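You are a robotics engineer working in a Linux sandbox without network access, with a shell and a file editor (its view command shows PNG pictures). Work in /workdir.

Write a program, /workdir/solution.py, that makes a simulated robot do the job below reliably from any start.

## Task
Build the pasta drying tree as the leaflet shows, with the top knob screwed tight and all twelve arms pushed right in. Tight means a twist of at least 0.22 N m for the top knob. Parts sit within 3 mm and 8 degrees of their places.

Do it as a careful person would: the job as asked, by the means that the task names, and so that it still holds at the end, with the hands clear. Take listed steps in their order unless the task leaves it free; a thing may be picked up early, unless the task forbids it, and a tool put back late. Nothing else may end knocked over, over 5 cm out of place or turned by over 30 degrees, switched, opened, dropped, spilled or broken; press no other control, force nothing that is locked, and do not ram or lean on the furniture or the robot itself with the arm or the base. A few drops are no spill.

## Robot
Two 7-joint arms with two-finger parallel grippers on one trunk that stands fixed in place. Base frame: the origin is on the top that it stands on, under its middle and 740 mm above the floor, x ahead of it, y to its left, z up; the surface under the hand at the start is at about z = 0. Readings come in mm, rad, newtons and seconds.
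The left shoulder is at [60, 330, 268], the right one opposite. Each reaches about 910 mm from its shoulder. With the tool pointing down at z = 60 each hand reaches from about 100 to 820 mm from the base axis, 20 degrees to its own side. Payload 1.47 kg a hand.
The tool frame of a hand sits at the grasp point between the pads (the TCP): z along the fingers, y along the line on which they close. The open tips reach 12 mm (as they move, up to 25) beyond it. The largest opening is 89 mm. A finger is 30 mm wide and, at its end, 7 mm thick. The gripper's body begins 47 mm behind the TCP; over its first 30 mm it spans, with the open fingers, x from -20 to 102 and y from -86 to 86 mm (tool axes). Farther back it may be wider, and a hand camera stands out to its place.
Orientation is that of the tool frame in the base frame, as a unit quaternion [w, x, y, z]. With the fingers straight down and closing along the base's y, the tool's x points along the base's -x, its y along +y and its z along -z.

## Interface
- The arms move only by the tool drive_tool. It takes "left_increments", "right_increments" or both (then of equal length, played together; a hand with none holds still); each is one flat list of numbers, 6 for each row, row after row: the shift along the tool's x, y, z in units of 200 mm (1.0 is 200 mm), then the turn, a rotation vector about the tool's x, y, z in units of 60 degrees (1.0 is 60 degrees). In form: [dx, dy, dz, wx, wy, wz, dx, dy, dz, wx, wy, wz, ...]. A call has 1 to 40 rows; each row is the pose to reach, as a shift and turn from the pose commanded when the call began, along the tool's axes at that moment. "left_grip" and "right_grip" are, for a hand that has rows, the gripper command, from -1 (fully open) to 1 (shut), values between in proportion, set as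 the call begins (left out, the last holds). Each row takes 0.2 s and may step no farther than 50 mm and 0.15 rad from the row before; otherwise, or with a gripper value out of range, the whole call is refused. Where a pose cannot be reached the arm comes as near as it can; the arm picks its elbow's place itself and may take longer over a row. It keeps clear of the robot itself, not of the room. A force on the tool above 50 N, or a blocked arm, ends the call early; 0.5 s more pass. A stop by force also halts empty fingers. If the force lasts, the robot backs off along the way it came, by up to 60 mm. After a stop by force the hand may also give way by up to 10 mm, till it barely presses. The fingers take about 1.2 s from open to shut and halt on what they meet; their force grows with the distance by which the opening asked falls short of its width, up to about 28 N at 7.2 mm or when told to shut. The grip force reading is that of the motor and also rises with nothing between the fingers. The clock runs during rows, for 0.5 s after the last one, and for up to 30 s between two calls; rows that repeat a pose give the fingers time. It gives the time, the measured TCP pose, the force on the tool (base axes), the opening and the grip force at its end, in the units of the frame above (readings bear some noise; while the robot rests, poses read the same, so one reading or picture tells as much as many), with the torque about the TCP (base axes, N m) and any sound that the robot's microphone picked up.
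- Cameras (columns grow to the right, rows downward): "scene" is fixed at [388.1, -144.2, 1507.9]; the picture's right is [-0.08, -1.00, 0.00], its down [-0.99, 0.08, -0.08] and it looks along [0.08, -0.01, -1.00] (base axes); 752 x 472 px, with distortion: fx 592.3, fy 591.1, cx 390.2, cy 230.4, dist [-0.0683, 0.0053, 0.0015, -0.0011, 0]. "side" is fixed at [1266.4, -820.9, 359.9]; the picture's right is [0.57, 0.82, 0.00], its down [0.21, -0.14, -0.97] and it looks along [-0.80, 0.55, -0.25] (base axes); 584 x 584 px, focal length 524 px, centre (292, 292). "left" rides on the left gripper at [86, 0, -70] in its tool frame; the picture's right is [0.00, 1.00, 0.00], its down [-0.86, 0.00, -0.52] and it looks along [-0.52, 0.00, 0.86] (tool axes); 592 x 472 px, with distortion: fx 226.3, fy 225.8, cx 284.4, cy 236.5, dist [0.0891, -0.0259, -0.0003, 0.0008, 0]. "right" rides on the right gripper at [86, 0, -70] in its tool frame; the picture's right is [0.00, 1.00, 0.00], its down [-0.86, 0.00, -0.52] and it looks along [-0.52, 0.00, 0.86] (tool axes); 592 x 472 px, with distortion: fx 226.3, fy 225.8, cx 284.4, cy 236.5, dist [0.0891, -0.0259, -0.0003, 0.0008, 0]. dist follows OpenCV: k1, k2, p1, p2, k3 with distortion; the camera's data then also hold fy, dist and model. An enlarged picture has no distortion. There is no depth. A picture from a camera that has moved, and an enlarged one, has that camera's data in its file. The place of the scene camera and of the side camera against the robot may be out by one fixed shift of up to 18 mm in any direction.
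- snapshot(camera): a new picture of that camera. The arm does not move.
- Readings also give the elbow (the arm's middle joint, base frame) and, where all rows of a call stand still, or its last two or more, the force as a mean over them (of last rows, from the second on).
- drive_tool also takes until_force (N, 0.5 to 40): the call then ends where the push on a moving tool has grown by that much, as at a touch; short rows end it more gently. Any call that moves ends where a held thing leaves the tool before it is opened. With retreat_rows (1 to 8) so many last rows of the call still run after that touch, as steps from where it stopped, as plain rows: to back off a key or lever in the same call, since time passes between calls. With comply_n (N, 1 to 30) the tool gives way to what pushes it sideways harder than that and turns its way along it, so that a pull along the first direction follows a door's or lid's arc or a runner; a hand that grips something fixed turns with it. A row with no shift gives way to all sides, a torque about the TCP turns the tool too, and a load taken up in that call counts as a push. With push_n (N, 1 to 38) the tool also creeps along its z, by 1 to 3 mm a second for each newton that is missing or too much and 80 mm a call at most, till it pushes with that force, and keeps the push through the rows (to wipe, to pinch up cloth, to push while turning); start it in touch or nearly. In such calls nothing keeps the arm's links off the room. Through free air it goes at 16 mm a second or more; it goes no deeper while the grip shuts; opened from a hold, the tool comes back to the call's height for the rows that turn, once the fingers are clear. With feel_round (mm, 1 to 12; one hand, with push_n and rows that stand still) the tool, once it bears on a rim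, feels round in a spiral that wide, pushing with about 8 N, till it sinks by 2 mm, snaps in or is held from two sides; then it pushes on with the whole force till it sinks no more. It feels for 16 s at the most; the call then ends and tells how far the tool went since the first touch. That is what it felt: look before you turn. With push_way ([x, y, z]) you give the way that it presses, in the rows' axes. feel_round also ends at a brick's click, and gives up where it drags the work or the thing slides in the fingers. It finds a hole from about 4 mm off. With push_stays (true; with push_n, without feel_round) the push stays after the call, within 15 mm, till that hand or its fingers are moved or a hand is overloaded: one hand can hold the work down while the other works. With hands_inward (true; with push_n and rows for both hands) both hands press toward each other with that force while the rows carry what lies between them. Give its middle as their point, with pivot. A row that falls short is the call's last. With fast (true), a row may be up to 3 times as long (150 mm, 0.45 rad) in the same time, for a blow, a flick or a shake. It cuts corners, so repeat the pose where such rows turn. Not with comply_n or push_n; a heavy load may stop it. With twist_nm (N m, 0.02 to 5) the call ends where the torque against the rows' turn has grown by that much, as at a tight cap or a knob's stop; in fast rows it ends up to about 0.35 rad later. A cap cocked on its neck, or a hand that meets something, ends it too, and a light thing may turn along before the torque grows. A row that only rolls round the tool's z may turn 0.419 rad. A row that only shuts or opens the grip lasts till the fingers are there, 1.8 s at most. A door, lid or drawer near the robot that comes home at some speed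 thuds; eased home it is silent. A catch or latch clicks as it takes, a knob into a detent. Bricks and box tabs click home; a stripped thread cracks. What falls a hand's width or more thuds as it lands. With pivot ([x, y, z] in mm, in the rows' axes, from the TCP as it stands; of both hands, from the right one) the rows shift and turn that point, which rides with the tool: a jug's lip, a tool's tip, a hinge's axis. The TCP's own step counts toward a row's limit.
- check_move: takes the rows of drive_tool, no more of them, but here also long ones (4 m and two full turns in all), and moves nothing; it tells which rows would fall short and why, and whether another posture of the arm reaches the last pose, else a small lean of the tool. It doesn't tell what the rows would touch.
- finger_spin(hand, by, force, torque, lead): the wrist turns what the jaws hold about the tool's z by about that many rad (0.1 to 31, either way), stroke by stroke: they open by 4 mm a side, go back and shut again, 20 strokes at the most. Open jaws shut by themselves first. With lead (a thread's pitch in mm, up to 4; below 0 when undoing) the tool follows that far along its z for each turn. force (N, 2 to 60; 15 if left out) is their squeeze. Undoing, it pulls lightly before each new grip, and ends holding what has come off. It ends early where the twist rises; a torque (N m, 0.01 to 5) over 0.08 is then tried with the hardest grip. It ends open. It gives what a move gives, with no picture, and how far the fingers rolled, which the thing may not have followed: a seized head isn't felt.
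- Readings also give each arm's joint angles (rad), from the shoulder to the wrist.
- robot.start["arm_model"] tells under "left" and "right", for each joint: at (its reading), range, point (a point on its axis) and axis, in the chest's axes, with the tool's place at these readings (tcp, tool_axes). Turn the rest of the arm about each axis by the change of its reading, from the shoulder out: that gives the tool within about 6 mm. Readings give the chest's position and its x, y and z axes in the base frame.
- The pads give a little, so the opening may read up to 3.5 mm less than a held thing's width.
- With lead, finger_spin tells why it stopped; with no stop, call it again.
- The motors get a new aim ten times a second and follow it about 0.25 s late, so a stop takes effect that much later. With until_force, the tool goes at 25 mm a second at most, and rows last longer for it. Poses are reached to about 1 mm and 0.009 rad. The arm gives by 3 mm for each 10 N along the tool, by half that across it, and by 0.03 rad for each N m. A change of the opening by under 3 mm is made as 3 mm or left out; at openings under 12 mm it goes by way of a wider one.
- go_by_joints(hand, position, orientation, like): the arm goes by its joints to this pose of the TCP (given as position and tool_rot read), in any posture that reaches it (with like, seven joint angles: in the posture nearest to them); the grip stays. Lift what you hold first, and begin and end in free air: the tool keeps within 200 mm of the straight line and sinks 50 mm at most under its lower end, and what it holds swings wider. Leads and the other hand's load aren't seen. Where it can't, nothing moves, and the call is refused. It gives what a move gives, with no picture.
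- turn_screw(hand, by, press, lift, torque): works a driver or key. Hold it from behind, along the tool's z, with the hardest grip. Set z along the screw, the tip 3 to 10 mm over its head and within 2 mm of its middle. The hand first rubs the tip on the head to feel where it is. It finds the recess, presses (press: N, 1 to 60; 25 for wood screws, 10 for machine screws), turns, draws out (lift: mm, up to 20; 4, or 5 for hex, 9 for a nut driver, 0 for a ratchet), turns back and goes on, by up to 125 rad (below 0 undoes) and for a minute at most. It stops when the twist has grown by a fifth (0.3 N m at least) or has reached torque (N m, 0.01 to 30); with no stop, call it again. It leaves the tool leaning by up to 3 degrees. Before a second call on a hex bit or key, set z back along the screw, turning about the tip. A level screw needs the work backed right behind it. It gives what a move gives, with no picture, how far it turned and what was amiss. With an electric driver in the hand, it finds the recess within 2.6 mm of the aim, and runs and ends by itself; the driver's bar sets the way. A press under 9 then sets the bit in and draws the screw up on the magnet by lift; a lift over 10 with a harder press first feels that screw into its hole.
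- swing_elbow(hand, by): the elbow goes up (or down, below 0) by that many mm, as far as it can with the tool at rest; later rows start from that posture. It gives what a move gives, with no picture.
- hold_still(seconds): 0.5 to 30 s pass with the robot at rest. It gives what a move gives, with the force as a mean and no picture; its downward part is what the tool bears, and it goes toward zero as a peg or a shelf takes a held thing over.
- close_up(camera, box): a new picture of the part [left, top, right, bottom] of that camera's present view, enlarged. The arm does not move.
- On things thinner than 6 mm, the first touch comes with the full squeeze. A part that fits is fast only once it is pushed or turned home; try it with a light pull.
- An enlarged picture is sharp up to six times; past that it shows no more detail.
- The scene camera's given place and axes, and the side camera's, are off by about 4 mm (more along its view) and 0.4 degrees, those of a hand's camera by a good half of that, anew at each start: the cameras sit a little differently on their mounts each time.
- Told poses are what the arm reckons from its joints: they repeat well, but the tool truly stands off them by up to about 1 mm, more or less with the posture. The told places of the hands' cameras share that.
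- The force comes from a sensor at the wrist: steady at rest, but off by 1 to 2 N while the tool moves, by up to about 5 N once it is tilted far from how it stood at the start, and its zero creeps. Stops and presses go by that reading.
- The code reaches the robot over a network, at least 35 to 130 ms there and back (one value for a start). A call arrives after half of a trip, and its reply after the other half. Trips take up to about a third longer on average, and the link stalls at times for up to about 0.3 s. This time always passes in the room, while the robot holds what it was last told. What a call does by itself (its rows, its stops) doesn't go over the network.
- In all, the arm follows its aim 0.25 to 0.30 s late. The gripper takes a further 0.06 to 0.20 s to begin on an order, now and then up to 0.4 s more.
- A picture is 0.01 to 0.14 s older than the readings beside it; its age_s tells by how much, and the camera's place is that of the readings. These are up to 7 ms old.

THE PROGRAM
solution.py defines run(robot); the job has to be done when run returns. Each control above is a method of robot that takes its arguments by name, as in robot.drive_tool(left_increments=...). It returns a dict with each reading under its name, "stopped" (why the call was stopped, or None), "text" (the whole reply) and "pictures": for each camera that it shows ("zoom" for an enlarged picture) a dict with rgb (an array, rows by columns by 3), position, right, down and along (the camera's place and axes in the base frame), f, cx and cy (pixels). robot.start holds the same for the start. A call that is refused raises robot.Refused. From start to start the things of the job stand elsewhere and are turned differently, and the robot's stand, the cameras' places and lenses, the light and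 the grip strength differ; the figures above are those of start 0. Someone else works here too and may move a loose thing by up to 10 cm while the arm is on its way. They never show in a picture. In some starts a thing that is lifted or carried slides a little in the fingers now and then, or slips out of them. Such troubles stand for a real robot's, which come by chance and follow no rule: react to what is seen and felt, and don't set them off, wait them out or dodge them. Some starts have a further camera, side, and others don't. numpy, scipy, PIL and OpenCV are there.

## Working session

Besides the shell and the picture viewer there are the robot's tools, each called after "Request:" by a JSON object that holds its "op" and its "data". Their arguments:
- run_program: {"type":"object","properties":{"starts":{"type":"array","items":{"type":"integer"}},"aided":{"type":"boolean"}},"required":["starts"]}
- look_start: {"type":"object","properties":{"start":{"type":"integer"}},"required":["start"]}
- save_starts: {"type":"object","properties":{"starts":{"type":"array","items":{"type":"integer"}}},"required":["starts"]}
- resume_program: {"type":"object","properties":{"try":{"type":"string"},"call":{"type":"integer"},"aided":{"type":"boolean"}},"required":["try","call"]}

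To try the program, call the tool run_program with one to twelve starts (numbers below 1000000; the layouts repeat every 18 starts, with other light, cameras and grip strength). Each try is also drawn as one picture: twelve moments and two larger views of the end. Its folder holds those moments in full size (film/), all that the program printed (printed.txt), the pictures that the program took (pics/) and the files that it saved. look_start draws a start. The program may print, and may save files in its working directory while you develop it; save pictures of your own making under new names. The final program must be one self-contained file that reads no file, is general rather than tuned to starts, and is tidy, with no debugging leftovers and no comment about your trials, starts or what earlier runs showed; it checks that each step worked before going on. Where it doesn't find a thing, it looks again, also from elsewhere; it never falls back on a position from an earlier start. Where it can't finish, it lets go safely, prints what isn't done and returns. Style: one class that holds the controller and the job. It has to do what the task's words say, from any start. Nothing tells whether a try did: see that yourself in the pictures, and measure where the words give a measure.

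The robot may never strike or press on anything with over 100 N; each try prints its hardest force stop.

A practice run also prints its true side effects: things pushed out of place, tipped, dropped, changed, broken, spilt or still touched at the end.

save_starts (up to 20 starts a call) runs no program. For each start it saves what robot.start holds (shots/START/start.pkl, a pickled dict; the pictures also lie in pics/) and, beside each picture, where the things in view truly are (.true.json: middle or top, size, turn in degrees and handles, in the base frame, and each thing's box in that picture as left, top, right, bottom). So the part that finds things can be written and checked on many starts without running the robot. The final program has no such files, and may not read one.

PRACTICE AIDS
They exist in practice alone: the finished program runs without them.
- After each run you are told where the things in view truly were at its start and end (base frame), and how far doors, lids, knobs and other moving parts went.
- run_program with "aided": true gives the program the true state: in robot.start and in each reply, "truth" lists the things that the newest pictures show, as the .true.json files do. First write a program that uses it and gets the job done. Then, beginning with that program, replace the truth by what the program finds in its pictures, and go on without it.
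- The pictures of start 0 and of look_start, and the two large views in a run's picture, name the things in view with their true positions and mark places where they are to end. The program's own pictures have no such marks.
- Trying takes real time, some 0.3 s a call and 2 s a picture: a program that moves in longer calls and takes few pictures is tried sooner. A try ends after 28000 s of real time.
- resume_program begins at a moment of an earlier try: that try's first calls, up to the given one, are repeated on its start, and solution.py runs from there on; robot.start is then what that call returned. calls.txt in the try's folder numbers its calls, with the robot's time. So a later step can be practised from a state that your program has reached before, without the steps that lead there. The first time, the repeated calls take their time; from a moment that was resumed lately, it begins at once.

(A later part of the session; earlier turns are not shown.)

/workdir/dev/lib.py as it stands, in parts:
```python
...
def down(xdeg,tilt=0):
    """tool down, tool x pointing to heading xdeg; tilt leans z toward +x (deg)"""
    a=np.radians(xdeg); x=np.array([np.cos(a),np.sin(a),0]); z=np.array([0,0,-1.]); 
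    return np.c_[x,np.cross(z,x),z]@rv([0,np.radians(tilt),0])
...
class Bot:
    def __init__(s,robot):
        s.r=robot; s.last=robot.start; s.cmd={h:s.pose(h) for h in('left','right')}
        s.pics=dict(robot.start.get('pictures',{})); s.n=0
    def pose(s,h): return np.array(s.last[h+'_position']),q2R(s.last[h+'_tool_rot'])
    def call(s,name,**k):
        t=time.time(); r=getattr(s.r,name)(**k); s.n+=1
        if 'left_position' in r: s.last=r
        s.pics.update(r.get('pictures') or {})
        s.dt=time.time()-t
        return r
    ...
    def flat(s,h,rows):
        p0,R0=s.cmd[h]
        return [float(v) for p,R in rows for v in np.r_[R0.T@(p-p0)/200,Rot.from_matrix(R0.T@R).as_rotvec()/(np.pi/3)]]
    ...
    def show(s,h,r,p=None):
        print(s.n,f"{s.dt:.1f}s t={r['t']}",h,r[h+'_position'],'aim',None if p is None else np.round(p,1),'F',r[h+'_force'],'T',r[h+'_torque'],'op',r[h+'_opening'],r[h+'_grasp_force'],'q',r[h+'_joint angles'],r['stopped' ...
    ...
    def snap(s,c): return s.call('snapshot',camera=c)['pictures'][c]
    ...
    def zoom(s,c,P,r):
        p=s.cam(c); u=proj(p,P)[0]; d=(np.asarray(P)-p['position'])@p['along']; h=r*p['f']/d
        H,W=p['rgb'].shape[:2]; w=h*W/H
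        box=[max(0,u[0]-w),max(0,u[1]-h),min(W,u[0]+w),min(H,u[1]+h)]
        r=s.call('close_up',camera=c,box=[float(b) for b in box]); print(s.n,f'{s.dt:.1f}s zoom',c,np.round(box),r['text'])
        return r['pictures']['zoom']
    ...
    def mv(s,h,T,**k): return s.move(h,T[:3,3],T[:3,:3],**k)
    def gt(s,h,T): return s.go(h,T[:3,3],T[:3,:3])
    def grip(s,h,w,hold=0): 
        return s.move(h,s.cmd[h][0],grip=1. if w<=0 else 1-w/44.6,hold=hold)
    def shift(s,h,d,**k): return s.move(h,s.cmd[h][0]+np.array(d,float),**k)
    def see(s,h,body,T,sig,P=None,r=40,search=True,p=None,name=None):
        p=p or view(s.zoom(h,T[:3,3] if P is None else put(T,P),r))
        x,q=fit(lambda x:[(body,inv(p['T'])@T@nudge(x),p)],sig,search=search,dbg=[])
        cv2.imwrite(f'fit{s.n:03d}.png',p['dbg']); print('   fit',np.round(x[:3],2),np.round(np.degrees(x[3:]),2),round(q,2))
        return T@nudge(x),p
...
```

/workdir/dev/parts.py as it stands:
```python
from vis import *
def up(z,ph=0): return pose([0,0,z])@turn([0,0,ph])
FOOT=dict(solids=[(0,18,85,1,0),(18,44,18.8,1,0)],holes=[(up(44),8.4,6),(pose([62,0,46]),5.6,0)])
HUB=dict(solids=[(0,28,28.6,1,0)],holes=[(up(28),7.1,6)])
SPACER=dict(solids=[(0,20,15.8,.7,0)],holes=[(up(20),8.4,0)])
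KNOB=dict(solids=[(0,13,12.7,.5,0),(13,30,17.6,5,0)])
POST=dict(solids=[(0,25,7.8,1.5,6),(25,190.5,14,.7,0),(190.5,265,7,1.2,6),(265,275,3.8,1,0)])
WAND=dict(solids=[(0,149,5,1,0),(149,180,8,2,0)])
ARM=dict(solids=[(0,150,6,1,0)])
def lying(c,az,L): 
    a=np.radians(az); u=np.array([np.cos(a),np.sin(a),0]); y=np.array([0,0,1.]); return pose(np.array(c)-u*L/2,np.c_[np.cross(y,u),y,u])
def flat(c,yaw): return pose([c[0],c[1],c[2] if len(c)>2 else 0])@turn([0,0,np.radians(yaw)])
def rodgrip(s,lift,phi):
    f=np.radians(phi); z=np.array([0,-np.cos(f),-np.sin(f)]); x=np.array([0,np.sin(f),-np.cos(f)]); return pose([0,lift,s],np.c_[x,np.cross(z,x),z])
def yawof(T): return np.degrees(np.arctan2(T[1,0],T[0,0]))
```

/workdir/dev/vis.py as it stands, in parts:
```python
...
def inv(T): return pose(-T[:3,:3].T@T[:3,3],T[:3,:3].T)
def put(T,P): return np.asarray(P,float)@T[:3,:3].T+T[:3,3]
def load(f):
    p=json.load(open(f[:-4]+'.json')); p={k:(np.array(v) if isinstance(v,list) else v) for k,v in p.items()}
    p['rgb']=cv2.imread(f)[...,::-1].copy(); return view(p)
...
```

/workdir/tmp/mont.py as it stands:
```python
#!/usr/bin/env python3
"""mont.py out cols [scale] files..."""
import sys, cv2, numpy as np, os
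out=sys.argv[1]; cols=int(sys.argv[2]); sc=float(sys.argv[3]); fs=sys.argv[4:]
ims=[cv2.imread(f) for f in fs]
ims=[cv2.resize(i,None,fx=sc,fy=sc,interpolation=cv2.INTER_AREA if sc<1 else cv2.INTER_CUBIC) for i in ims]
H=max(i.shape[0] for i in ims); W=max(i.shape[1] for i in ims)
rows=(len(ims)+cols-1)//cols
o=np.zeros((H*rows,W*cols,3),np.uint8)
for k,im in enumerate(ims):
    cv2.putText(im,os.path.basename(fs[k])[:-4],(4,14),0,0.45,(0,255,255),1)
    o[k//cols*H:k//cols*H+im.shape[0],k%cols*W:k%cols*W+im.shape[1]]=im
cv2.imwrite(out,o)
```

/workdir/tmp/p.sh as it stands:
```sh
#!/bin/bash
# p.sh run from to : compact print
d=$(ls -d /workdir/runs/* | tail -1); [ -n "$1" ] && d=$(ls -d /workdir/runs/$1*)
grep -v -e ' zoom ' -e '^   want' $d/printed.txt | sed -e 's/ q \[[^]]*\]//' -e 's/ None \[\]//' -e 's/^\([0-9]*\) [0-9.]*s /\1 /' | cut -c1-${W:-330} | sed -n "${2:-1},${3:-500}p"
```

```bash
cd /workdir; tmp/p.sh "" 11; d=$(ls -d runs/* | tail -1); ls $d; python3 tmp/mont.py tmp/a.png 3 0.8 $d/fit*.png $(ls $d/pics/*zoom.png | tail -3)
```

```text
11 t=18.8 right [355.9, -296.7, 258.9] aim [ 356.4 -296.2  259.2] F [-0.4, -0.4, -1.8] T [-0.04, 0.03, 0.0] op 27.9 28.0
12 t=19.8 right [356.2, -295.4, 183.7] aim [ 356.4 -296.2  184.2] F [-0.5, -1.1, -2.0] T [0.0, 0.03, -0.04] op 27.9 28.0
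   fit [-0.72 -0.77  0.38] [ 0.17  0.18 -0.  ] 0.83
   fit [-1.14  1.37 -0.  ] [-0.    0.    1.26] 0.46
14 t=21.0 right [359.2, -293.6, 168.3] aim [ 358.6 -294.4  167.8] F [-0.5, -1.1, -1.8] T [0.01, 0.02, -0.03] op 27.9 28.2
15 t=22.0 right [358.9, -294.1, 165.7] aim [ 358.6 -294.4  165.3] F [-0.4, -0.8, -2.0] T [-0.04, 0.04, -0.02] op 27.9 28.3
16 t=23.0 right [359.0, -294.1, 163.1] aim [ 358.6 -294.4  162.8] F [-0.6, -1.1, -2.0] T [-0.04, 0.03, -0.02] op 27.9 28.1
17 t=24.0 right [358.8, -294.2, 160.9] aim [ 358.6 -294.4  160.3] F [-0.9, -2.6, -1.4] T [-0.14, 0.1, -0.05] op 27.9 28.1
18 t=25.0 right [358.9, -294.4, 157.6] aim [ 358.6 -294.4  157.8] F [-1.3, -1.5, -2.2] T [-0.1, 0.05, 0.03] op 27.9 28.0
19 t=26.0 right [359.1, -294.1, 155.4] aim [ 358.6 -294.4  155.3] F [-1.3, -1.9, -1.4] T [-0.15, 0.13, -0.01] op 27.9 28.3
20 t=27.0 right [359.0, -294.5, 153.0] aim [ 358.6 -294.4  152.8] F [-0.6, -1.4, -1.9] T [-0.11, 0.09, -0.04] op 27.9 27.7
21 t=28.0 right [359.2, -294.4, 150.0] aim [ 358.6 -294.4  150.3] F [-0.8, -1.2, -2.4] T [-0.11, 0.09, -0.02] op 27.9 28.5
22 t=29.0 right [359.1, -294.3, 147.7] aim [ 358.6 -294.4  147.8] F [-0.4, -1.0, -1.8] T [-0.06, 0.04, -0.02] op 27.9 28.0
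23 t=30.0 right [359.1, -294.3, 144.6] aim [ 358.6 -294.4  145.3] F [-0.7, -1.2, -2.1] T [-0.07, 0.08, -0.02] op 27.9 27.7
24 t=31.0 right [359.0, -294.4, 142.3] aim [ 358.6 -294.4  142.8] F [-0.1, -1.3, -2.2] T [-0.05, 0.08, -0.07] op 27.9 28.2
25 t=32.0 right [358.7, -294.4, 140.2] aim [ 358.6 -294.4  140.3] F [-0.4, -0.8, -2.0] T [-0.04, 0.04, -0.02] op 27.9 27.8
26 t=33.0 right [359.0, -294.0, 139.9] aim [ 358.6 -294.4  137.8] F [-1.6, -1.2, 5.1] T [-0.15, 0.14, -0.06] op 27.9 27.9
27 t=34.0 right [359.3, -293.8, 139.7] aim [ 358.6 -294.4  135.3] F [-3.2, -1.6, 14.8] T [-0.11, 0.21, -0.05] op 27.9 28.0
28 t=35.0 right [359.4, -293.7, 139.7] aim [ 358.6 -294.4  132.8] F [-3.9, -1.8, 20.6] T [-0.13, 0.32, -0.08] op 27.9 27.4
29 t=36.0 right [359.3, -293.9, 138.7] aim [ 358.6 -294.4  130.3] F [-5.2, -1.7, 26.0] T [-0.22, 0.36, -0.07] op 27.9 28.2
30 t=37.0 right [359.5, -293.6, 136.3] aim [ 358.6 -294.4  127.8] F [-5.9, -1.4, 25.5] T [-0.29, 0.35, 0.01] op 27.9 28.4
33 t=39.4 right [359.5, -293.5, 136.2] aim [ 358.6 -294.4  127.8] F [-0.7, -0.8, -1.2] T [-0.07, 0.02, 0.02] op 59.7 0.0
34 t=40.6 right [410.1, -222.0, 184.4] aim [ 409.5 -222.   185.1] F [-0.8, -1.4, -1.1] T [-0.01, 0.02, -0.05] op 59.7 0.0
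[{'name': 'marble foot', 'centre': [353.0, -303.0, 22.0], 'size': [170.0, 170.0, 44.0], 'yaw': -66.0, 'tilt': 0, 'foot_top_z': [0.0, 44.0]}, {'name': 'beech post', 'centre': [353.0, -302.0, 157.0], 'size': [28.0, 28.0, 275.0], 'yaw': -126.0, 'tilt': 0, 'foot_top_z': [19.0, 294.0]}, {'name': 'noodle wand', 'centre': [521.0, -139.
calls.txt
film
film.png
fit005.png
fit009.png
fit013.png
pics
printed.txt
solution.py
```

View /workdir/tmp/a.png

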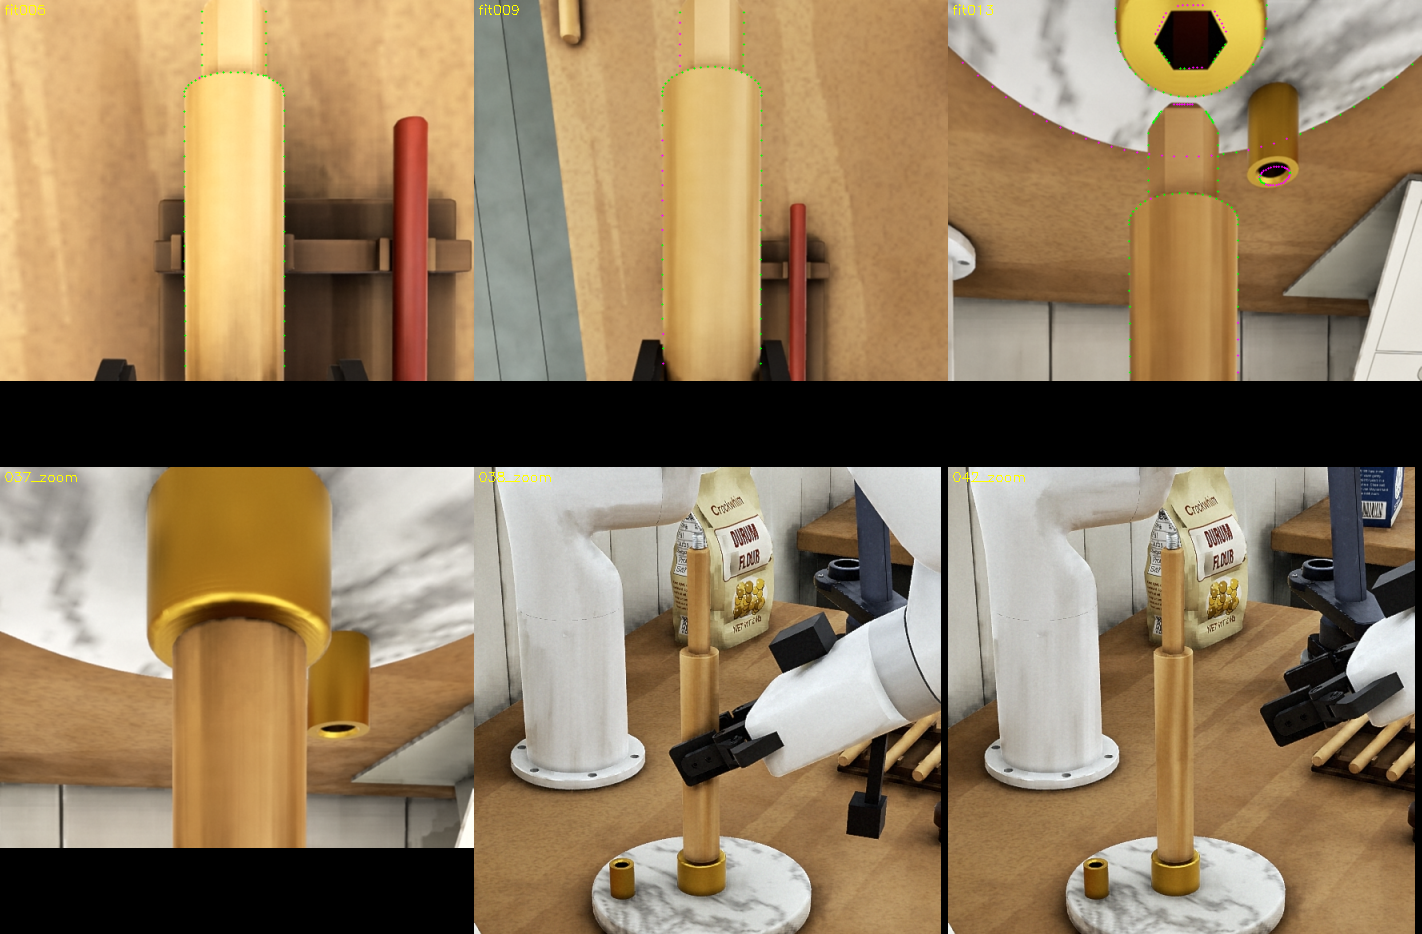

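```bash
cd /workdir; python3 - <<'E'
s=open('dev/lib.py').read()
s=s.replace("s.pics=dict(robot.start.get('pictures',{})); s.n=0","s.pics=pickle.load(open('/workdir/shots/12/start.pkl','rb'))['pictures']; s.pics.update(robot.start.get('pictures') or {}); s.n=0")
open('dev/lib.py','w').write(s)
E
cat > solution.py <<'E'
import sys; sys.path.insert(0,'/workdir/dev')
from lib import *
def tr(b,*names):
    b.snap('scene'); r=b.call('hold_still',seconds=.5)
    print([(t['name'],t['centre'],t['yaw'],t['tilt']) for t in r.get('truth',[]) if any(n in t['name'] for n in names)])
def press(b,h,n,d=2.5,lim=15):
    for i in range(n):
        r=b.shift(h,[0,0,-d],hold=1)
        if r[h+'_force'][2]>lim or r['stopped']: break
def run(robot):
    b=Bot(robot); h='right'
    F=flat([352.5,-302.5],-96)
    b.shift(h,[60,90,60]); b.grip(h,28)
    Tp=lying([520.5,-138.7,20.5],128.7,180); G=rodgrip(95,12,30)
    b.gt(h,pose([0,0,100])@Tp@G); b.mv(h,pose([0,0,30])@Tp@G)
    Tp,_=b.see(h,WAND,Tp,[2,1,2,.01,.02,.001],[0,0,30],55)
    b.mv(h,Tp@G,step=10); b.grip(h,0,3); b.shift(h,[0,0,120])
    Tp,_=b.see(h,WAND,b.T(h)@inv(G),[1,2,2,.03,.01,.001],[0,0,30],55); H=inv(b.T(h))@Tp
    goal=flat(put(F,[62,0,20]),-96)
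    b.gt(h,pose([130,30,120])@goal@inv(H)); b.mv(h,pose([0,0,50])@goal@inv(H))
    Tp,p=b.see(h,WAND,b.T(h)@H,[1,1,1,.01,.01,.001],[0,0,0],50); H=inv(b.T(h))@Tp
    CUP=dict(solids=[(18,46,9,.5,0)],holes=[(up(46),5.6,0)])
    C,_=b.see(h,CUP,flat(put(F,[62,0,0]),-96),[2,2,.001,1e-5,1e-5,1e-5],p=p); goal=C@up(20)
    b.mv(h,pose([0,0,30])@goal@inv(H),step=10)
    press(b,h,12,4)
    b.grip(h,40); b.mv(h,b.T(h)@pose([0,0,-60])); b.shift(h,[50,0,200])
    tr(b,'wand','post')
    for name,body,c,yaw,gz,seat in (('cherry',HUB,[524,-379],-175,32,209.5),('spacer',SPACER,[401,-65],0,28,237.5),('walnut',HUB,[583.5,-522],-7,28,257.5),('knob',KNOB,[316,-67],0,36,285.5)):
        T=flat(c,yaw); k=round((60-yaw)/60); T=T@up(0,k*np.pi/3); G=pose([0,0,gz],down(0))
        b.gt(h,pose([0,0,340])@T@G); b.grip(h,75 if body is HUB else 50); b.mv(h,pose([0,0,50])@T@G)
        T,_=b.see(h,body,T,[2,2,.001,1e-5,1e-5,.03],[0,0,15],45)
        b.mv(h,T@G,step=10); b.grip(h,0,3); b.shift(h,[0,0,345])
        T,_=b.see(h,body,b.T(h)@inv(G),[1,1,1,.01,.01,.01],[0,0,15],45); H=inv(b.T(h))@T
        P=F@up(19,np.pi)
        b.gt(h,P@up(265+75)@inv(H))
        P,_=b.see(h,POST,P,[2,2,.5,.001,.001,.01],[0,0,250],45)
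        b.mv(h,P@up(279)@inv(H),step=15)
        press(b,h,{'cherry':19,'spacer':20,'walnut':14,'knob':6}[name],4,8)
        b.zoom('side',put(F,[0,0,280]),80)
        if name=='knob': break
        b.grip(h,75 if body is HUB else 50); b.shift(h,[0,0,380-b.cmd[h][0][2]])
        tr(b,name,'post')
    for i in range(3):
        r=b.call('finger_spin',hand=h,by=25,lead=1.25,torque=0.3,force=20); b.show(h,r); print(r['text'][-600:] if 0 else '')
        b.zoom('side',put(F,[0,0,280]),80)
        if r['stopped']: break
    b.cmd[h]=b.pose(h); b.shift(h,[0,0,60]); tr(b,'foot','post','hub')
E
```

```text
(no output)
```

Request:
{"op": "resume_program", "data": {"try": "006_start12", "call": 34, "aided": true}}

```text
start 12: the program ran to its end; ended at 361 s after 147 calls; force stops 0; side effects: none; picture: runs/007_start12/film.png
truly, at the start (base frame, mm): marble foot middle [353.0, -303.0, 22.0], turned -66.0 degrees; beech post middle [551.0, -92.0, 30.0], turned 39.0 degrees; noodle wand middle [521.0, -139.0, 21.0], turned 39.0 degrees; beech spacer middle [402.0, -65.0, 10.0], turned -24.0 degrees; cherry hub middle [525.0, -379.0, 14.0], turned -145.0 degrees; drying arm middle [805.0, -262.0, 6.0], turned 131.0 degrees; drying arm middle [760.0, -372.0, 22.0], turned 134.0 degrees; drying arm middle [733.0, -398.0, 22.0], turned 134.0 degrees; drying arm middle [707.0, -423.0, 22.0], turned 134.0 degrees; drying arm middle [682.0, -448.0, 22.0], turned 134.0 degrees; drying arm middle [656.0, -473.0, 22.0], turned 134.0 degrees; walnut hub middle [584.0, -522.0, 14.0], turned -37.0 degrees; drying arm middle [259.0, 68.0, 22.0], turned 135.0 degrees; drying arm middle [233.0, 43.0, 22.0], turned 135.0 degrees; drying arm middle [207.0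, 17.0, 22.0], turned 135.0 degrees; drying arm middle [181.0, -8.0, 22.0], turned 135.0 degrees
truly, at the end (base frame, mm): marble foot middle [353.0, -303.0, 22.0], turned -66.0 degrees; beech post middle [353.0, -303.0, 157.0], turned -126.0 degrees; noodle wand middle [347.0, -364.0, 108.0], turned 165.0 degrees; beech spacer middle [353.0, -303.0, 247.0], turned 0.0 degrees; cherry hub middle [353.0, -303.0, 223.0], turned -126.0 degrees; drying arm middle [805.0, -262.0, 6.0], turned 131.0 degrees; drying arm middle [760.0, -372.0, 22.0], turned 134.0 degrees; drying arm middle [733.0, -398.0, 22.0], turned 134.0 degrees; drying arm middle [707.0, -423.0, 22.0], turned 134.0 degrees; drying arm middle [682.0, -448.0, 22.0], turned 134.0 degrees; drying arm middle [656.0, -473.0, 22.0], turned 134.0 degrees; walnut hub middle [353.0, -303.0, 271.0], turned -6.0 degrees; drying arm middle [259.0, 68.0, 22.0], turned 135.0 degrees; drying arm middle [233.0, 43.0, 22.0], turned 135.0 degrees; drying arm middle [207.0, 17.0, 22.0], turned 135.0 degrees; drying arm middle [181.0, -8.0, 22.0], turned 135.0 degrees
-0.6, -0.5, -0.1] T [0.09, -0.09, 0.01] op 35.7 27.9 q [0.227, -0.592, -0.086, 2.094, -0.052, 1.635, -1.311] None []
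133 0.7s zoom right [223. 157. 344. 254.] 4.90 times; it has an f, cx and cy of its own
   fit [ 0.44 -0.15 -0.05] [-0.    0.01  0.04] 0.44
134 1.6s t=198.2 right [352.6, -302.2, 333.0] aim [ 353.2 -302.7  332.7] F [-1.0, -0.6, -0.3] T [0.11, -0.15, 0.0] op 35.7 28.0 q [0.229, -0.637, -0.091, 2.299, -0.059, 1.475, -1.311] None []
135 1.6s t=199.2 right [352.7, -302.1, 328.6] aim [ 353.2 -302.7  328.7] F [-0.6, -0.4, -1.1] T [0.06, -0.11, 0.01] op 35.7 28.0 q [0.229, -0.637, -0.091, 2.311, -0.061, 1.464, -1.311] None []
136 1.9s t=200.2 right [353.5, -302.0, 328.7] aim [ 353.2 -302.7  324.7] F [-1.8, -0.7, 7.2] T [0.06, 0.12, 0.02] op 35.7 28.2 q [0.229, -0.634, -0.091, 2.309, -0.061, 1.464, -1.311] None []
137 1.9s t=201.2 right [354.1, -301.7, 328.6] aim [ 353.2 -302.7  320.7] F [-1.9, -0.8, 13.6] T [0.07, 0.17, 0.01] op 35.7 28.0 q [0.229, -0.634, -0.091, 2.311, -0.059, 1.459, -1.311] None []
138 0.7s zoom side [242. 135. 322. 215.] 7.34 times; it has an f, cx and cy of its own
139 93.6s t=269.2 right [352.9, -301.7, 324.3] aim None F [-0.5, -0.7, 0.2] T [0.11, -0.08, 0.0] op 51.9 0.0 q [-1.52, -1.34, 0.737, 2.22, 0.796, 2.004, 3.06] None ['fingers rolled: 21.118', 'strokes: 7']

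140 0.9s zoom side [242. 135. 322. 215.] 7.34 times; it has an f, cx and cy of its own
141 90.8s t=334.5 right [353.6, -300.2, 321.1] aim None F [-0.3, -0.7, 0.1] T [0.1, -0.04, 0.01] op 51.9 0.0 q [-1.761, -1.555, 0.663, 2.201, 0.906, 2.222, 3.061] None ['fingers rolled: 15.882', 'strokes: 6']

142 1.1s zoom side [242. 135. 322. 215.] 7.34 times; it has an f, cx and cy of its own
143 40.1s t=358.3 right [352.8, -300.0, 321.4] aim None F [-0.7, -0.7, 0.5] T [0.09, -0.11, 0.01] op 51.9 0.1 q [-0.822, -0.836, 0.621, 2.297, 0.412, 1.574, 0.628] the twist at the wrist rose to the torque asked for ['fingers rolled: 0.698', 'strokes: 2', 'stopped: the twist at the wrist rose to the torque asked for']

144 1.3s zoom side [242. 135. 322. 215.] 7.34 times; it has an f, cx and cy of its own
145 0.9s t=359.4 right [352.8, -299.7, 381.4] aim [ 352.8 -300.   381.4] F [-0.4, -0.4, 0.0] T [0.06, -0.07, 0.0] op 51.9 0.0 q [-0.852, -0.784, 0.578, 2.105, 0.367, 1.717, 0.641] None []
[('marble foot', [353.0, -303.0, 22.0], -66.0, 0), ('beech post', [353.0, -303.0, 157.0], -126.0, 0), ('cherry hub', [353.0, -303.0, 223.0], -126.0, 0), ('walnut hub', [353.0, -303.0, 271.0], -6.0, 0)]
```

```bash
cd /workdir; W=150 tmp/p.sh "" | awk '!/ F \[-?[01]\.[0-9], -?[01]\.[0-9], -?[01]\.[0-9]\]/' | head -70; d=$(ls -d runs/* | tail -1); python3 - <<'E'
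import glob,json,os
d=sorted(glob.glob('/workdir/runs/*'))[-1]
side=[f for f in sorted(glob.glob(d+'/pics/*zoom.png')) if json.load(open(f[:-4]+'.json'))['position'][0]>900]
os.system(f"python3 /workdir/tmp/mont.py /workdir/tmp/a.png 5 0.55 {' '.join(sorted(glob.glob(d+'/fit*.png'))[2:])} {' '.join(side)}")
E
```

```text
   fit [ 0.4  -0.06 -0.67] [-0.02  0.03  0.  ] 0.8
6 t=49.5 right [517.9, -135.6, 35.5] aim [ 517.4 -135.6   32.5] F [-1.5, -1.8, 5.3] T [0.04, -0.03, 0.01] op 27.6 0.0
7 t=51.5 right [518.2, -135.6, 35.6] aim [ 517.4 -135.6   32.5] F [-1.1, -0.9, 5.4] T [-0.02, -0.02, -0.02] op 9.9 28.0
   fit [ 0.95 -2.19 -0.22] [0.43 0.03 0.  ] 0.77
   fit [ 0.09 -0.61  0.88] [ 0.01 -0.23 -0.  ] 0.62
   fit [ 0.85  3.69 -0.  ] [-0.  0. -0.] 0.47
15 t=61.3 right [364.3, -366.5, 137.4] aim [ 365.1 -366.3  136.2] F [-1.6, -1.0, 2.9] T [0.1, 0.1, -0.15] op 9.9 27.5
16 t=62.3 right [363.3, -366.5, 133.1] aim [ 365.1 -366.3  132.2] F [-2.3, -0.2, -0.2] T [0.12, 0.14, -0.12] op 9.9 27.4
18 t=64.3 right [363.9, -367.1, 125.0] aim [ 365.1 -366.3  124.2] F [-2.3, 0.6, 0.2] T [0.22, 0.09, -0.18] op 9.9 27.7
21 t=67.3 right [363.9, -366.5, 113.9] aim [ 365.1 -366.3  112.2] F [-1.8, -0.1, 2.4] T [0.17, 0.03, -0.16] op 9.9 27.9
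22 t=68.3 right [364.0, -366.7, 113.4] aim [ 365.1 -366.3  108.2] F [-5.5, 0.5, 15.4] T [0.26, 0.08, -0.17] op 9.9 27.7
[('beech post', [353.0, -303.0, 157.0], -126.0, 0), ('noodle wand', [346.0, -364.0, 108.0], 165.0, 0)]
   fit [ 1.5 -0.  -0. ] [-0.   -0.    0.02] 0.71
   fit [-0.84  0.56  1.22] [ 0.04 -0.98 -0.02] 0.81
   fit [ 0.82 -0.23  0.19] [-0.07 -0.01  0.03] 0.86
[('beech post', [353.0, -303.0, 157.0], -126.0, 0), ('cherry hub', [353.0, -303.0, 223.0], -126.0, 0)]
   fit [0.25 0.38 0.  ] [ 0. -0. -0.] 0.8
   fit [0.5  0.78 1.03] [-0.09 -0.3  -0.  ] 0.94
   fit [0.8  0.11 0.43] [-0.01 -0.   -0.04] 0.62
89 t=145.7 right [354.0, -302.4, 264.7] aim [ 353.2 -302.1  261.4] F [-1.6, -0.2, 6.1] T [0.05, 0.0, 0.01] op 31.5 28.1
90 t=146.7 right [355.1, -302.2, 264.9] aim [ 353.2 -302.1  257.4] F [-1.4, -0.6, 11.7] T [0.07, 0.08, 0.0] op 31.5 27.9
[('beech post', [353.0, -303.0, 157.0], -126.0, 0), ('beech spacer', [353.0, -302.0, 247.0], 0.0, 0)]
   fit [ 0.69 -0.04 -0.  ] [ 0.   -0.    0.07] 0.82
   fit [-0.98  0.43  1.09] [-0.05 -0.54 -0.  ] 0.79
   fit [0.47 0.05 0.39] [-0.01 -0.01 -0.02] 0.53
117 t=177.6 right [354.3, -301.4, 284.7] aim [ 353.  -300.9  281.3] F [-0.9, -0.2, 5.4] T [0.12, 0.02, 0.01] op 57.9 26.9
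118 t=178.6 right [354.8, -301.3, 284.7] aim [ 353.  -300.9  277.3] F [-1.6, 0.0, 12.0] T [0.16, 0.13, 0.01] op 57.9 27.9
[('beech post', [353.0, -303.0, 157.0], -126.0, 0), ('walnut hub', [353.0, -302.0, 271.0], -6.0, 0)]
   fit [ 1.69 -0.05 -0.  ] [-0. -0. -0.] 0.66
   fit [0.72 0.66 1.26] [ 0.1  -0.24  0.  ] 0.52
   fit [ 0.44 -0.15 -0.05] [-0.    0.01  0.04] 0.44
136 t=200.2 right [353.5, -302.0, 328.7] aim [ 353.2 -302.7  324.7] F [-1.8, -0.7, 7.2] T [0.06, 0.12, 0.02] op 35.7 28.2
137 t=201.2 right [354.1, -301.7, 328.6] aim [ 353.2 -302.7  320.7] F [-1.9, -0.8, 13.6] T [0.07, 0.17, 0.01] op 35.7 28.0



[('marble foot', [353.0, -303.0, 22.0], -66.0, 0), ('beech post', [353.0, -303.0, 157.0], -126.0, 0), ('cherry hub', [353.0, -303.0, 223.0], -126.0, 0
```

View /workdir/tmp/a.png

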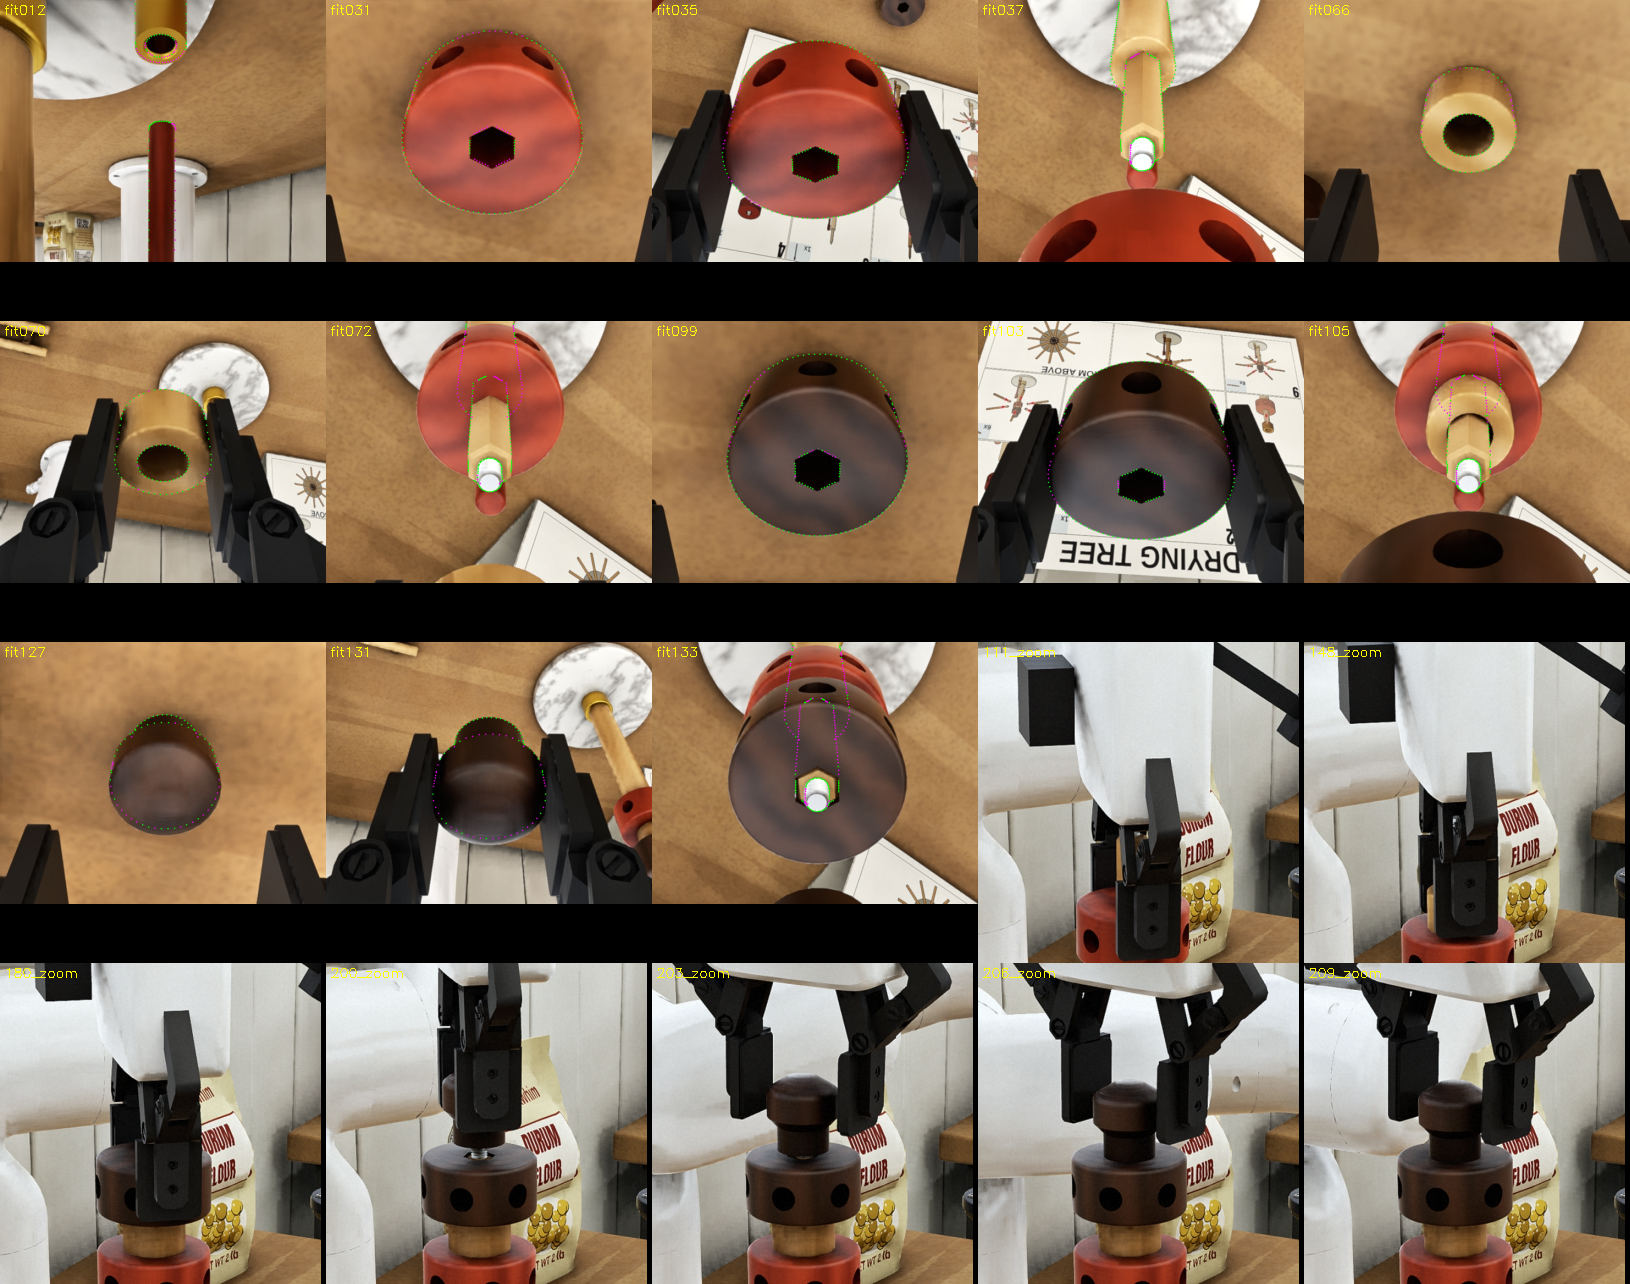

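```bash
cd /workdir; cat >> dev/parts.py <<'E'
def side(a,z,r=28.3):
    u=np.array([np.cos(a),np.sin(a),0]); y=np.array([0,0,1.]); return pose(u*r+y*z,np.c_[np.cross(y,u),y,u])
def tree(r=6.2):
    return dict(solids=[(44,209,14,.7,0),(209,237,28.7,1,0),(237,257,15.8,.7,0),(257,285,28.7,1,0),(285,298,12.7,.5,0),(298,315,17.6,4,0)],
     holes=[(side(np.radians(30+60*k),223),r,0) for k in range(6)]+[(side(np.radians(60*k),271),r,0) for k in range(6)])
TREE=tree()
def armgrip(s,lift,phi): return rodgrip(s,lift,phi)
E
cat > solution.py <<'E'
import sys; sys.path.insert(0,'/workdir/dev')
from lib import *
def tr(b,*names):
    b.snap('scene'); r=b.call('hold_still',seconds=.5)
    print([(t['name'],t['centre'],t['yaw'],t['tilt']) for t in r.get('truth',[]) if any(n in t['name'] for n in names) and (t['centre'][2]>30 or 'foot' in t['name'])])
def run(robot):
    b=Bot(robot); h='right'
    F=flat([352.7,-302.5],-96)
    Tp=lying([682,-448,22],134,150); G=rodgrip(92,15,30)
    b.gt(h,pose([0,0,330])@Tp@G); b.grip(h,24);b.mv(h,pose([0,0,30])@Tp@G)
    Tp,_=b.see(h,ARM,Tp,[2,1,2,.01,.02,.001],[0,0,40],55)
    b.mv(h,Tp@G,step=10); b.grip(h,0,3); b.shift(h,[0,0,220])
    Tp,_=b.see(h,ARM,b.T(h)@inv(G),[1,2,2,.03,.01,.001],[0,0,30],55); H=inv(b.T(h))@Tp
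    a=np.radians(150)
    b.gt(h,F@side(a,223,150)@inv(H)); b.mv(h,F@side(a,223,50)@inv(H))
    Tp,p=b.see(h,ARM,b.T(h)@H,[1,1,1,.01,.01,.001],[0,0,-10],55); H=inv(b.T(h))@Tp
    F,_=b.see(h,TREE,F,[2,2,.5,1e-5,1e-5,.02],p=p)
    b.mv(h,F@side(a,223,32)@inv(H),step=10); u=(F@side(a,0))[:3,2]
    for i in range(18):
        r=b.shift(h,-2*u,hold=1); print('    axial',round(np.array(r[h+'_force'])@u,1),'tip',put(inv(F),(b.T(h)@H)[:3,3]),np.linalg.norm(put(inv(F),(b.T(h)@H)[:3,3])[:2]).round(1))
        if i%6==5: b.zoom('side',put(F,[0,0,170]),190)
    tr(b,'arm','post','foot','hub')
    b.shift(h,u*4); b.grip(h,40); b.mv(h,b.T(h)@pose([0,0,-60]))
    b.zoom('side',put(F,[0,0,170]),190)
    tr(b,'arm','post','foot','hub')
E
```

```text
(no output)
```

Request:
{"op": "resume_program", "data": {"try": "007_start12", "call": 179, "aided": true}}

```text
start 12: the program ran to its end; ended at 400 s after 41 calls; force stops 0; side effects: none; picture: runs/008_start12/film.png
truly, at the start (base frame, mm): marble foot middle [353.0, -303.0, 22.0], turned -66.0 degrees; beech post middle [551.0, -92.0, 30.0], turned 39.0 degrees; noodle wand middle [521.0, -139.0, 21.0], turned 39.0 degrees; beech spacer middle [402.0, -65.0, 10.0], turned -24.0 degrees; cherry hub middle [525.0, -379.0, 14.0], turned -145.0 degrees; drying arm middle [805.0, -262.0, 6.0], turned 131.0 degrees; drying arm middle [760.0, -372.0, 22.0], turned 134.0 degrees; drying arm middle [733.0, -398.0, 22.0], turned 134.0 degrees; drying arm middle [707.0, -423.0, 22.0], turned 134.0 degrees; drying arm middle [682.0, -448.0, 22.0], turned 134.0 degrees; drying arm middle [656.0, -473.0, 22.0], turned 134.0 degrees; walnut hub middle [584.0, -522.0, 14.0], turned -37.0 degrees; drying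 arm middle [259.0, 68.0, 22.0], turned 135.0 degrees; drying arm middle [233.0, 43.0, 22.0], turned 135.0 degrees; drying arm middle [207.0, 17.0, 22.0], turned 135.0 degrees; drying arm middle [181.0, -8.0, 22.0], turned 135.0 degrees
truly, at the end (base frame, mm): marble foot middle [353.0, -303.0, 22.0], turned -66.0 degrees; beech post middle [353.0, -303.0, 157.0], turned -126.0 degrees; noodle wand middle [347.0, -364.0, 108.0], turned 164.0 degrees; beech spacer middle [353.0, -304.0, 247.0], turned 0.0 degrees; cherry hub middle [353.0, -304.0, 223.0], turned -126.0 degrees; drying arm middle [805.0, -262.0, 6.0], turned 131.0 degrees; drying arm middle [759.0, -372.0, 22.0], turned 134.0 degrees; drying arm middle [732.0, -398.0, 22.0], turned 134.0 degrees; drying arm middle [707.0, -424.0, 22.0], turned 134.0 degrees; drying arm middle [518.0, -190.0, 11.0], turned 45.0 degrees; drying arm middle [655.0, -474.0, 22.0], turned 134.0 degrees; walnut hub middle [353.0, -304.0, 271.0], turned -6.0 degrees; drying arm middle [259.0, 68.0, 22.0], turned 135.0 degrees; drying arm middle [233.0, 43.0, 22.0], turned 135.0 degrees; drying arm middle [207.0, 17.0, 22.0], turned 135.0 degrees; drying arm middle [181.0, -8.0, 22.0], turned 135.0 degrees
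.7, 4.0, 0.9] T [0.01, 0.01, -0.01] op 12.0 27.5 q [1.019, 0.044, -0.564, 1.972, -0.225, 1.611, 2.686] None []
    axial 4.8 tip [ -7.62   4.34 223.82] 8.8
28 2.5s t=389.5 right [409.5, -222.4, 237.1] aim [ 408.2 -224.9  235.4] F [3.0, 4.3, 1.9] T [-0.03, 0.05, -0.02] op 12.0 27.6 q [1.018, 0.038, -0.564, 1.976, -0.229, 1.613, 2.688] None []
    axial 5.2 tip [ -5.96   3.3  224.66] 6.8
29 2.3s t=390.5 right [408.8, -223.6, 236.8] aim [ 407.  -226.5  235.4] F [3.2, 4.6, 2.5] T [-0.14, 0.11, 0.0] op 12.0 27.9 q [1.018, 0.035, -0.564, 1.981, -0.23, 1.613, 2.688] None []
    axial 5.6 tip [ -4.77   2.55 224.54] 5.4
30 2.4s t=391.5 right [407.0, -225.6, 237.6] aim [ 405.8 -228.2  235.4] F [2.8, 4.0, 2.3] T [-0.09, 0.06, 0.01] op 12.0 27.5 q [1.018, 0.024, -0.564, 1.988, -0.236, 1.613, 2.69] None []
    axial 4.9 tip [ -2.6    0.96 225.34] 2.8
31 2.5s t=392.5 right [406.2, -226.8, 237.3] aim [ 404.7 -229.8  235.4] F [2.6, 4.6, 2.2] T [-0.14, 0.06, 0.0] op 12.0 28.1 q [1.018, 0.021, -0.564, 1.993, -0.237, 1.613, 2.691] None []
    axial 5.3 tip [ -1.33   0.28 225.04] 1.4
32 2.8s t=393.5 right [404.9, -228.5, 236.8] aim [ 403.5 -231.4  235.4] F [3.0, 3.8, 2.3] T [-0.08, 0.09, 0.0] op 12.0 27.7 q [1.018, 0.014, -0.564, 2.002, -0.241, 1.611, 2.693] None []
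    axial 4.8 tip [  0.49  -0.84 224.54] 1.0
33 1.0s zoom side [192. 137. 372. 316.] 3.25 times; it has an f, cx and cy of its own
[('marble foot', [351.0, -305.0, 30.0], -66.0, 6), ('beech post', [339.0, -321.0, 164.0], -126.0, 8), ('cherry hub', [333.0, -328.0, 229.0], -126.0, 8), ('drying arm', [394.0, -243.0, 221.0], 54.0, 9), ('walnut hub', [329.0, -334.0, 277.0], -7.0, 8)]
36 1.6s t=395.5 right [406.4, -226.0, 235.9] aim [ 405.8 -228.2  235.4] F [2.5, 2.8, -0.1] T [0.16, -0.11, 0.02] op 12.0 28.0 q [1.016, 0.019, -0.562, 1.998, -0.236, 1.606, 2.691] None []
37 3.9s t=397.4 right [405.9, -225.8, 235.9] aim [ 405.8 -228.2  235.4] F [-0.7, -0.5, -0.2] T [0.04, -0.07, 0.03] op 39.6 0.1 q [1.016, 0.019, -0.56, 1.998, -0.236, 1.606, 2.69] None []
38 1.8s t=398.4 right [423.9, -200.1, 287.1] aim [ 423.6 -200.8  287.5] F [-0.7, -0.9, -0.2] T [0.1, -0.08, 0.01] op 39.6 0.2 q [1.011, 0.096, -0.541, 1.772, -0.197, 1.763, 2.655] None []
39 0.8s zoom side [192. 137. 372. 316.] 3.25 times; it has an f, cx and cy of its own
[('marble foot', [353.0, -303.0, 22.0], -66.0, 0), ('beech post', [353.0, -303.0, 157.0], -126.0, 0), ('cherry hub', [353.0, -304.0, 223.0], -126.0, 0), ('walnut hub', [353.0, -304.0, 271.0], -6.0, 0)]
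```

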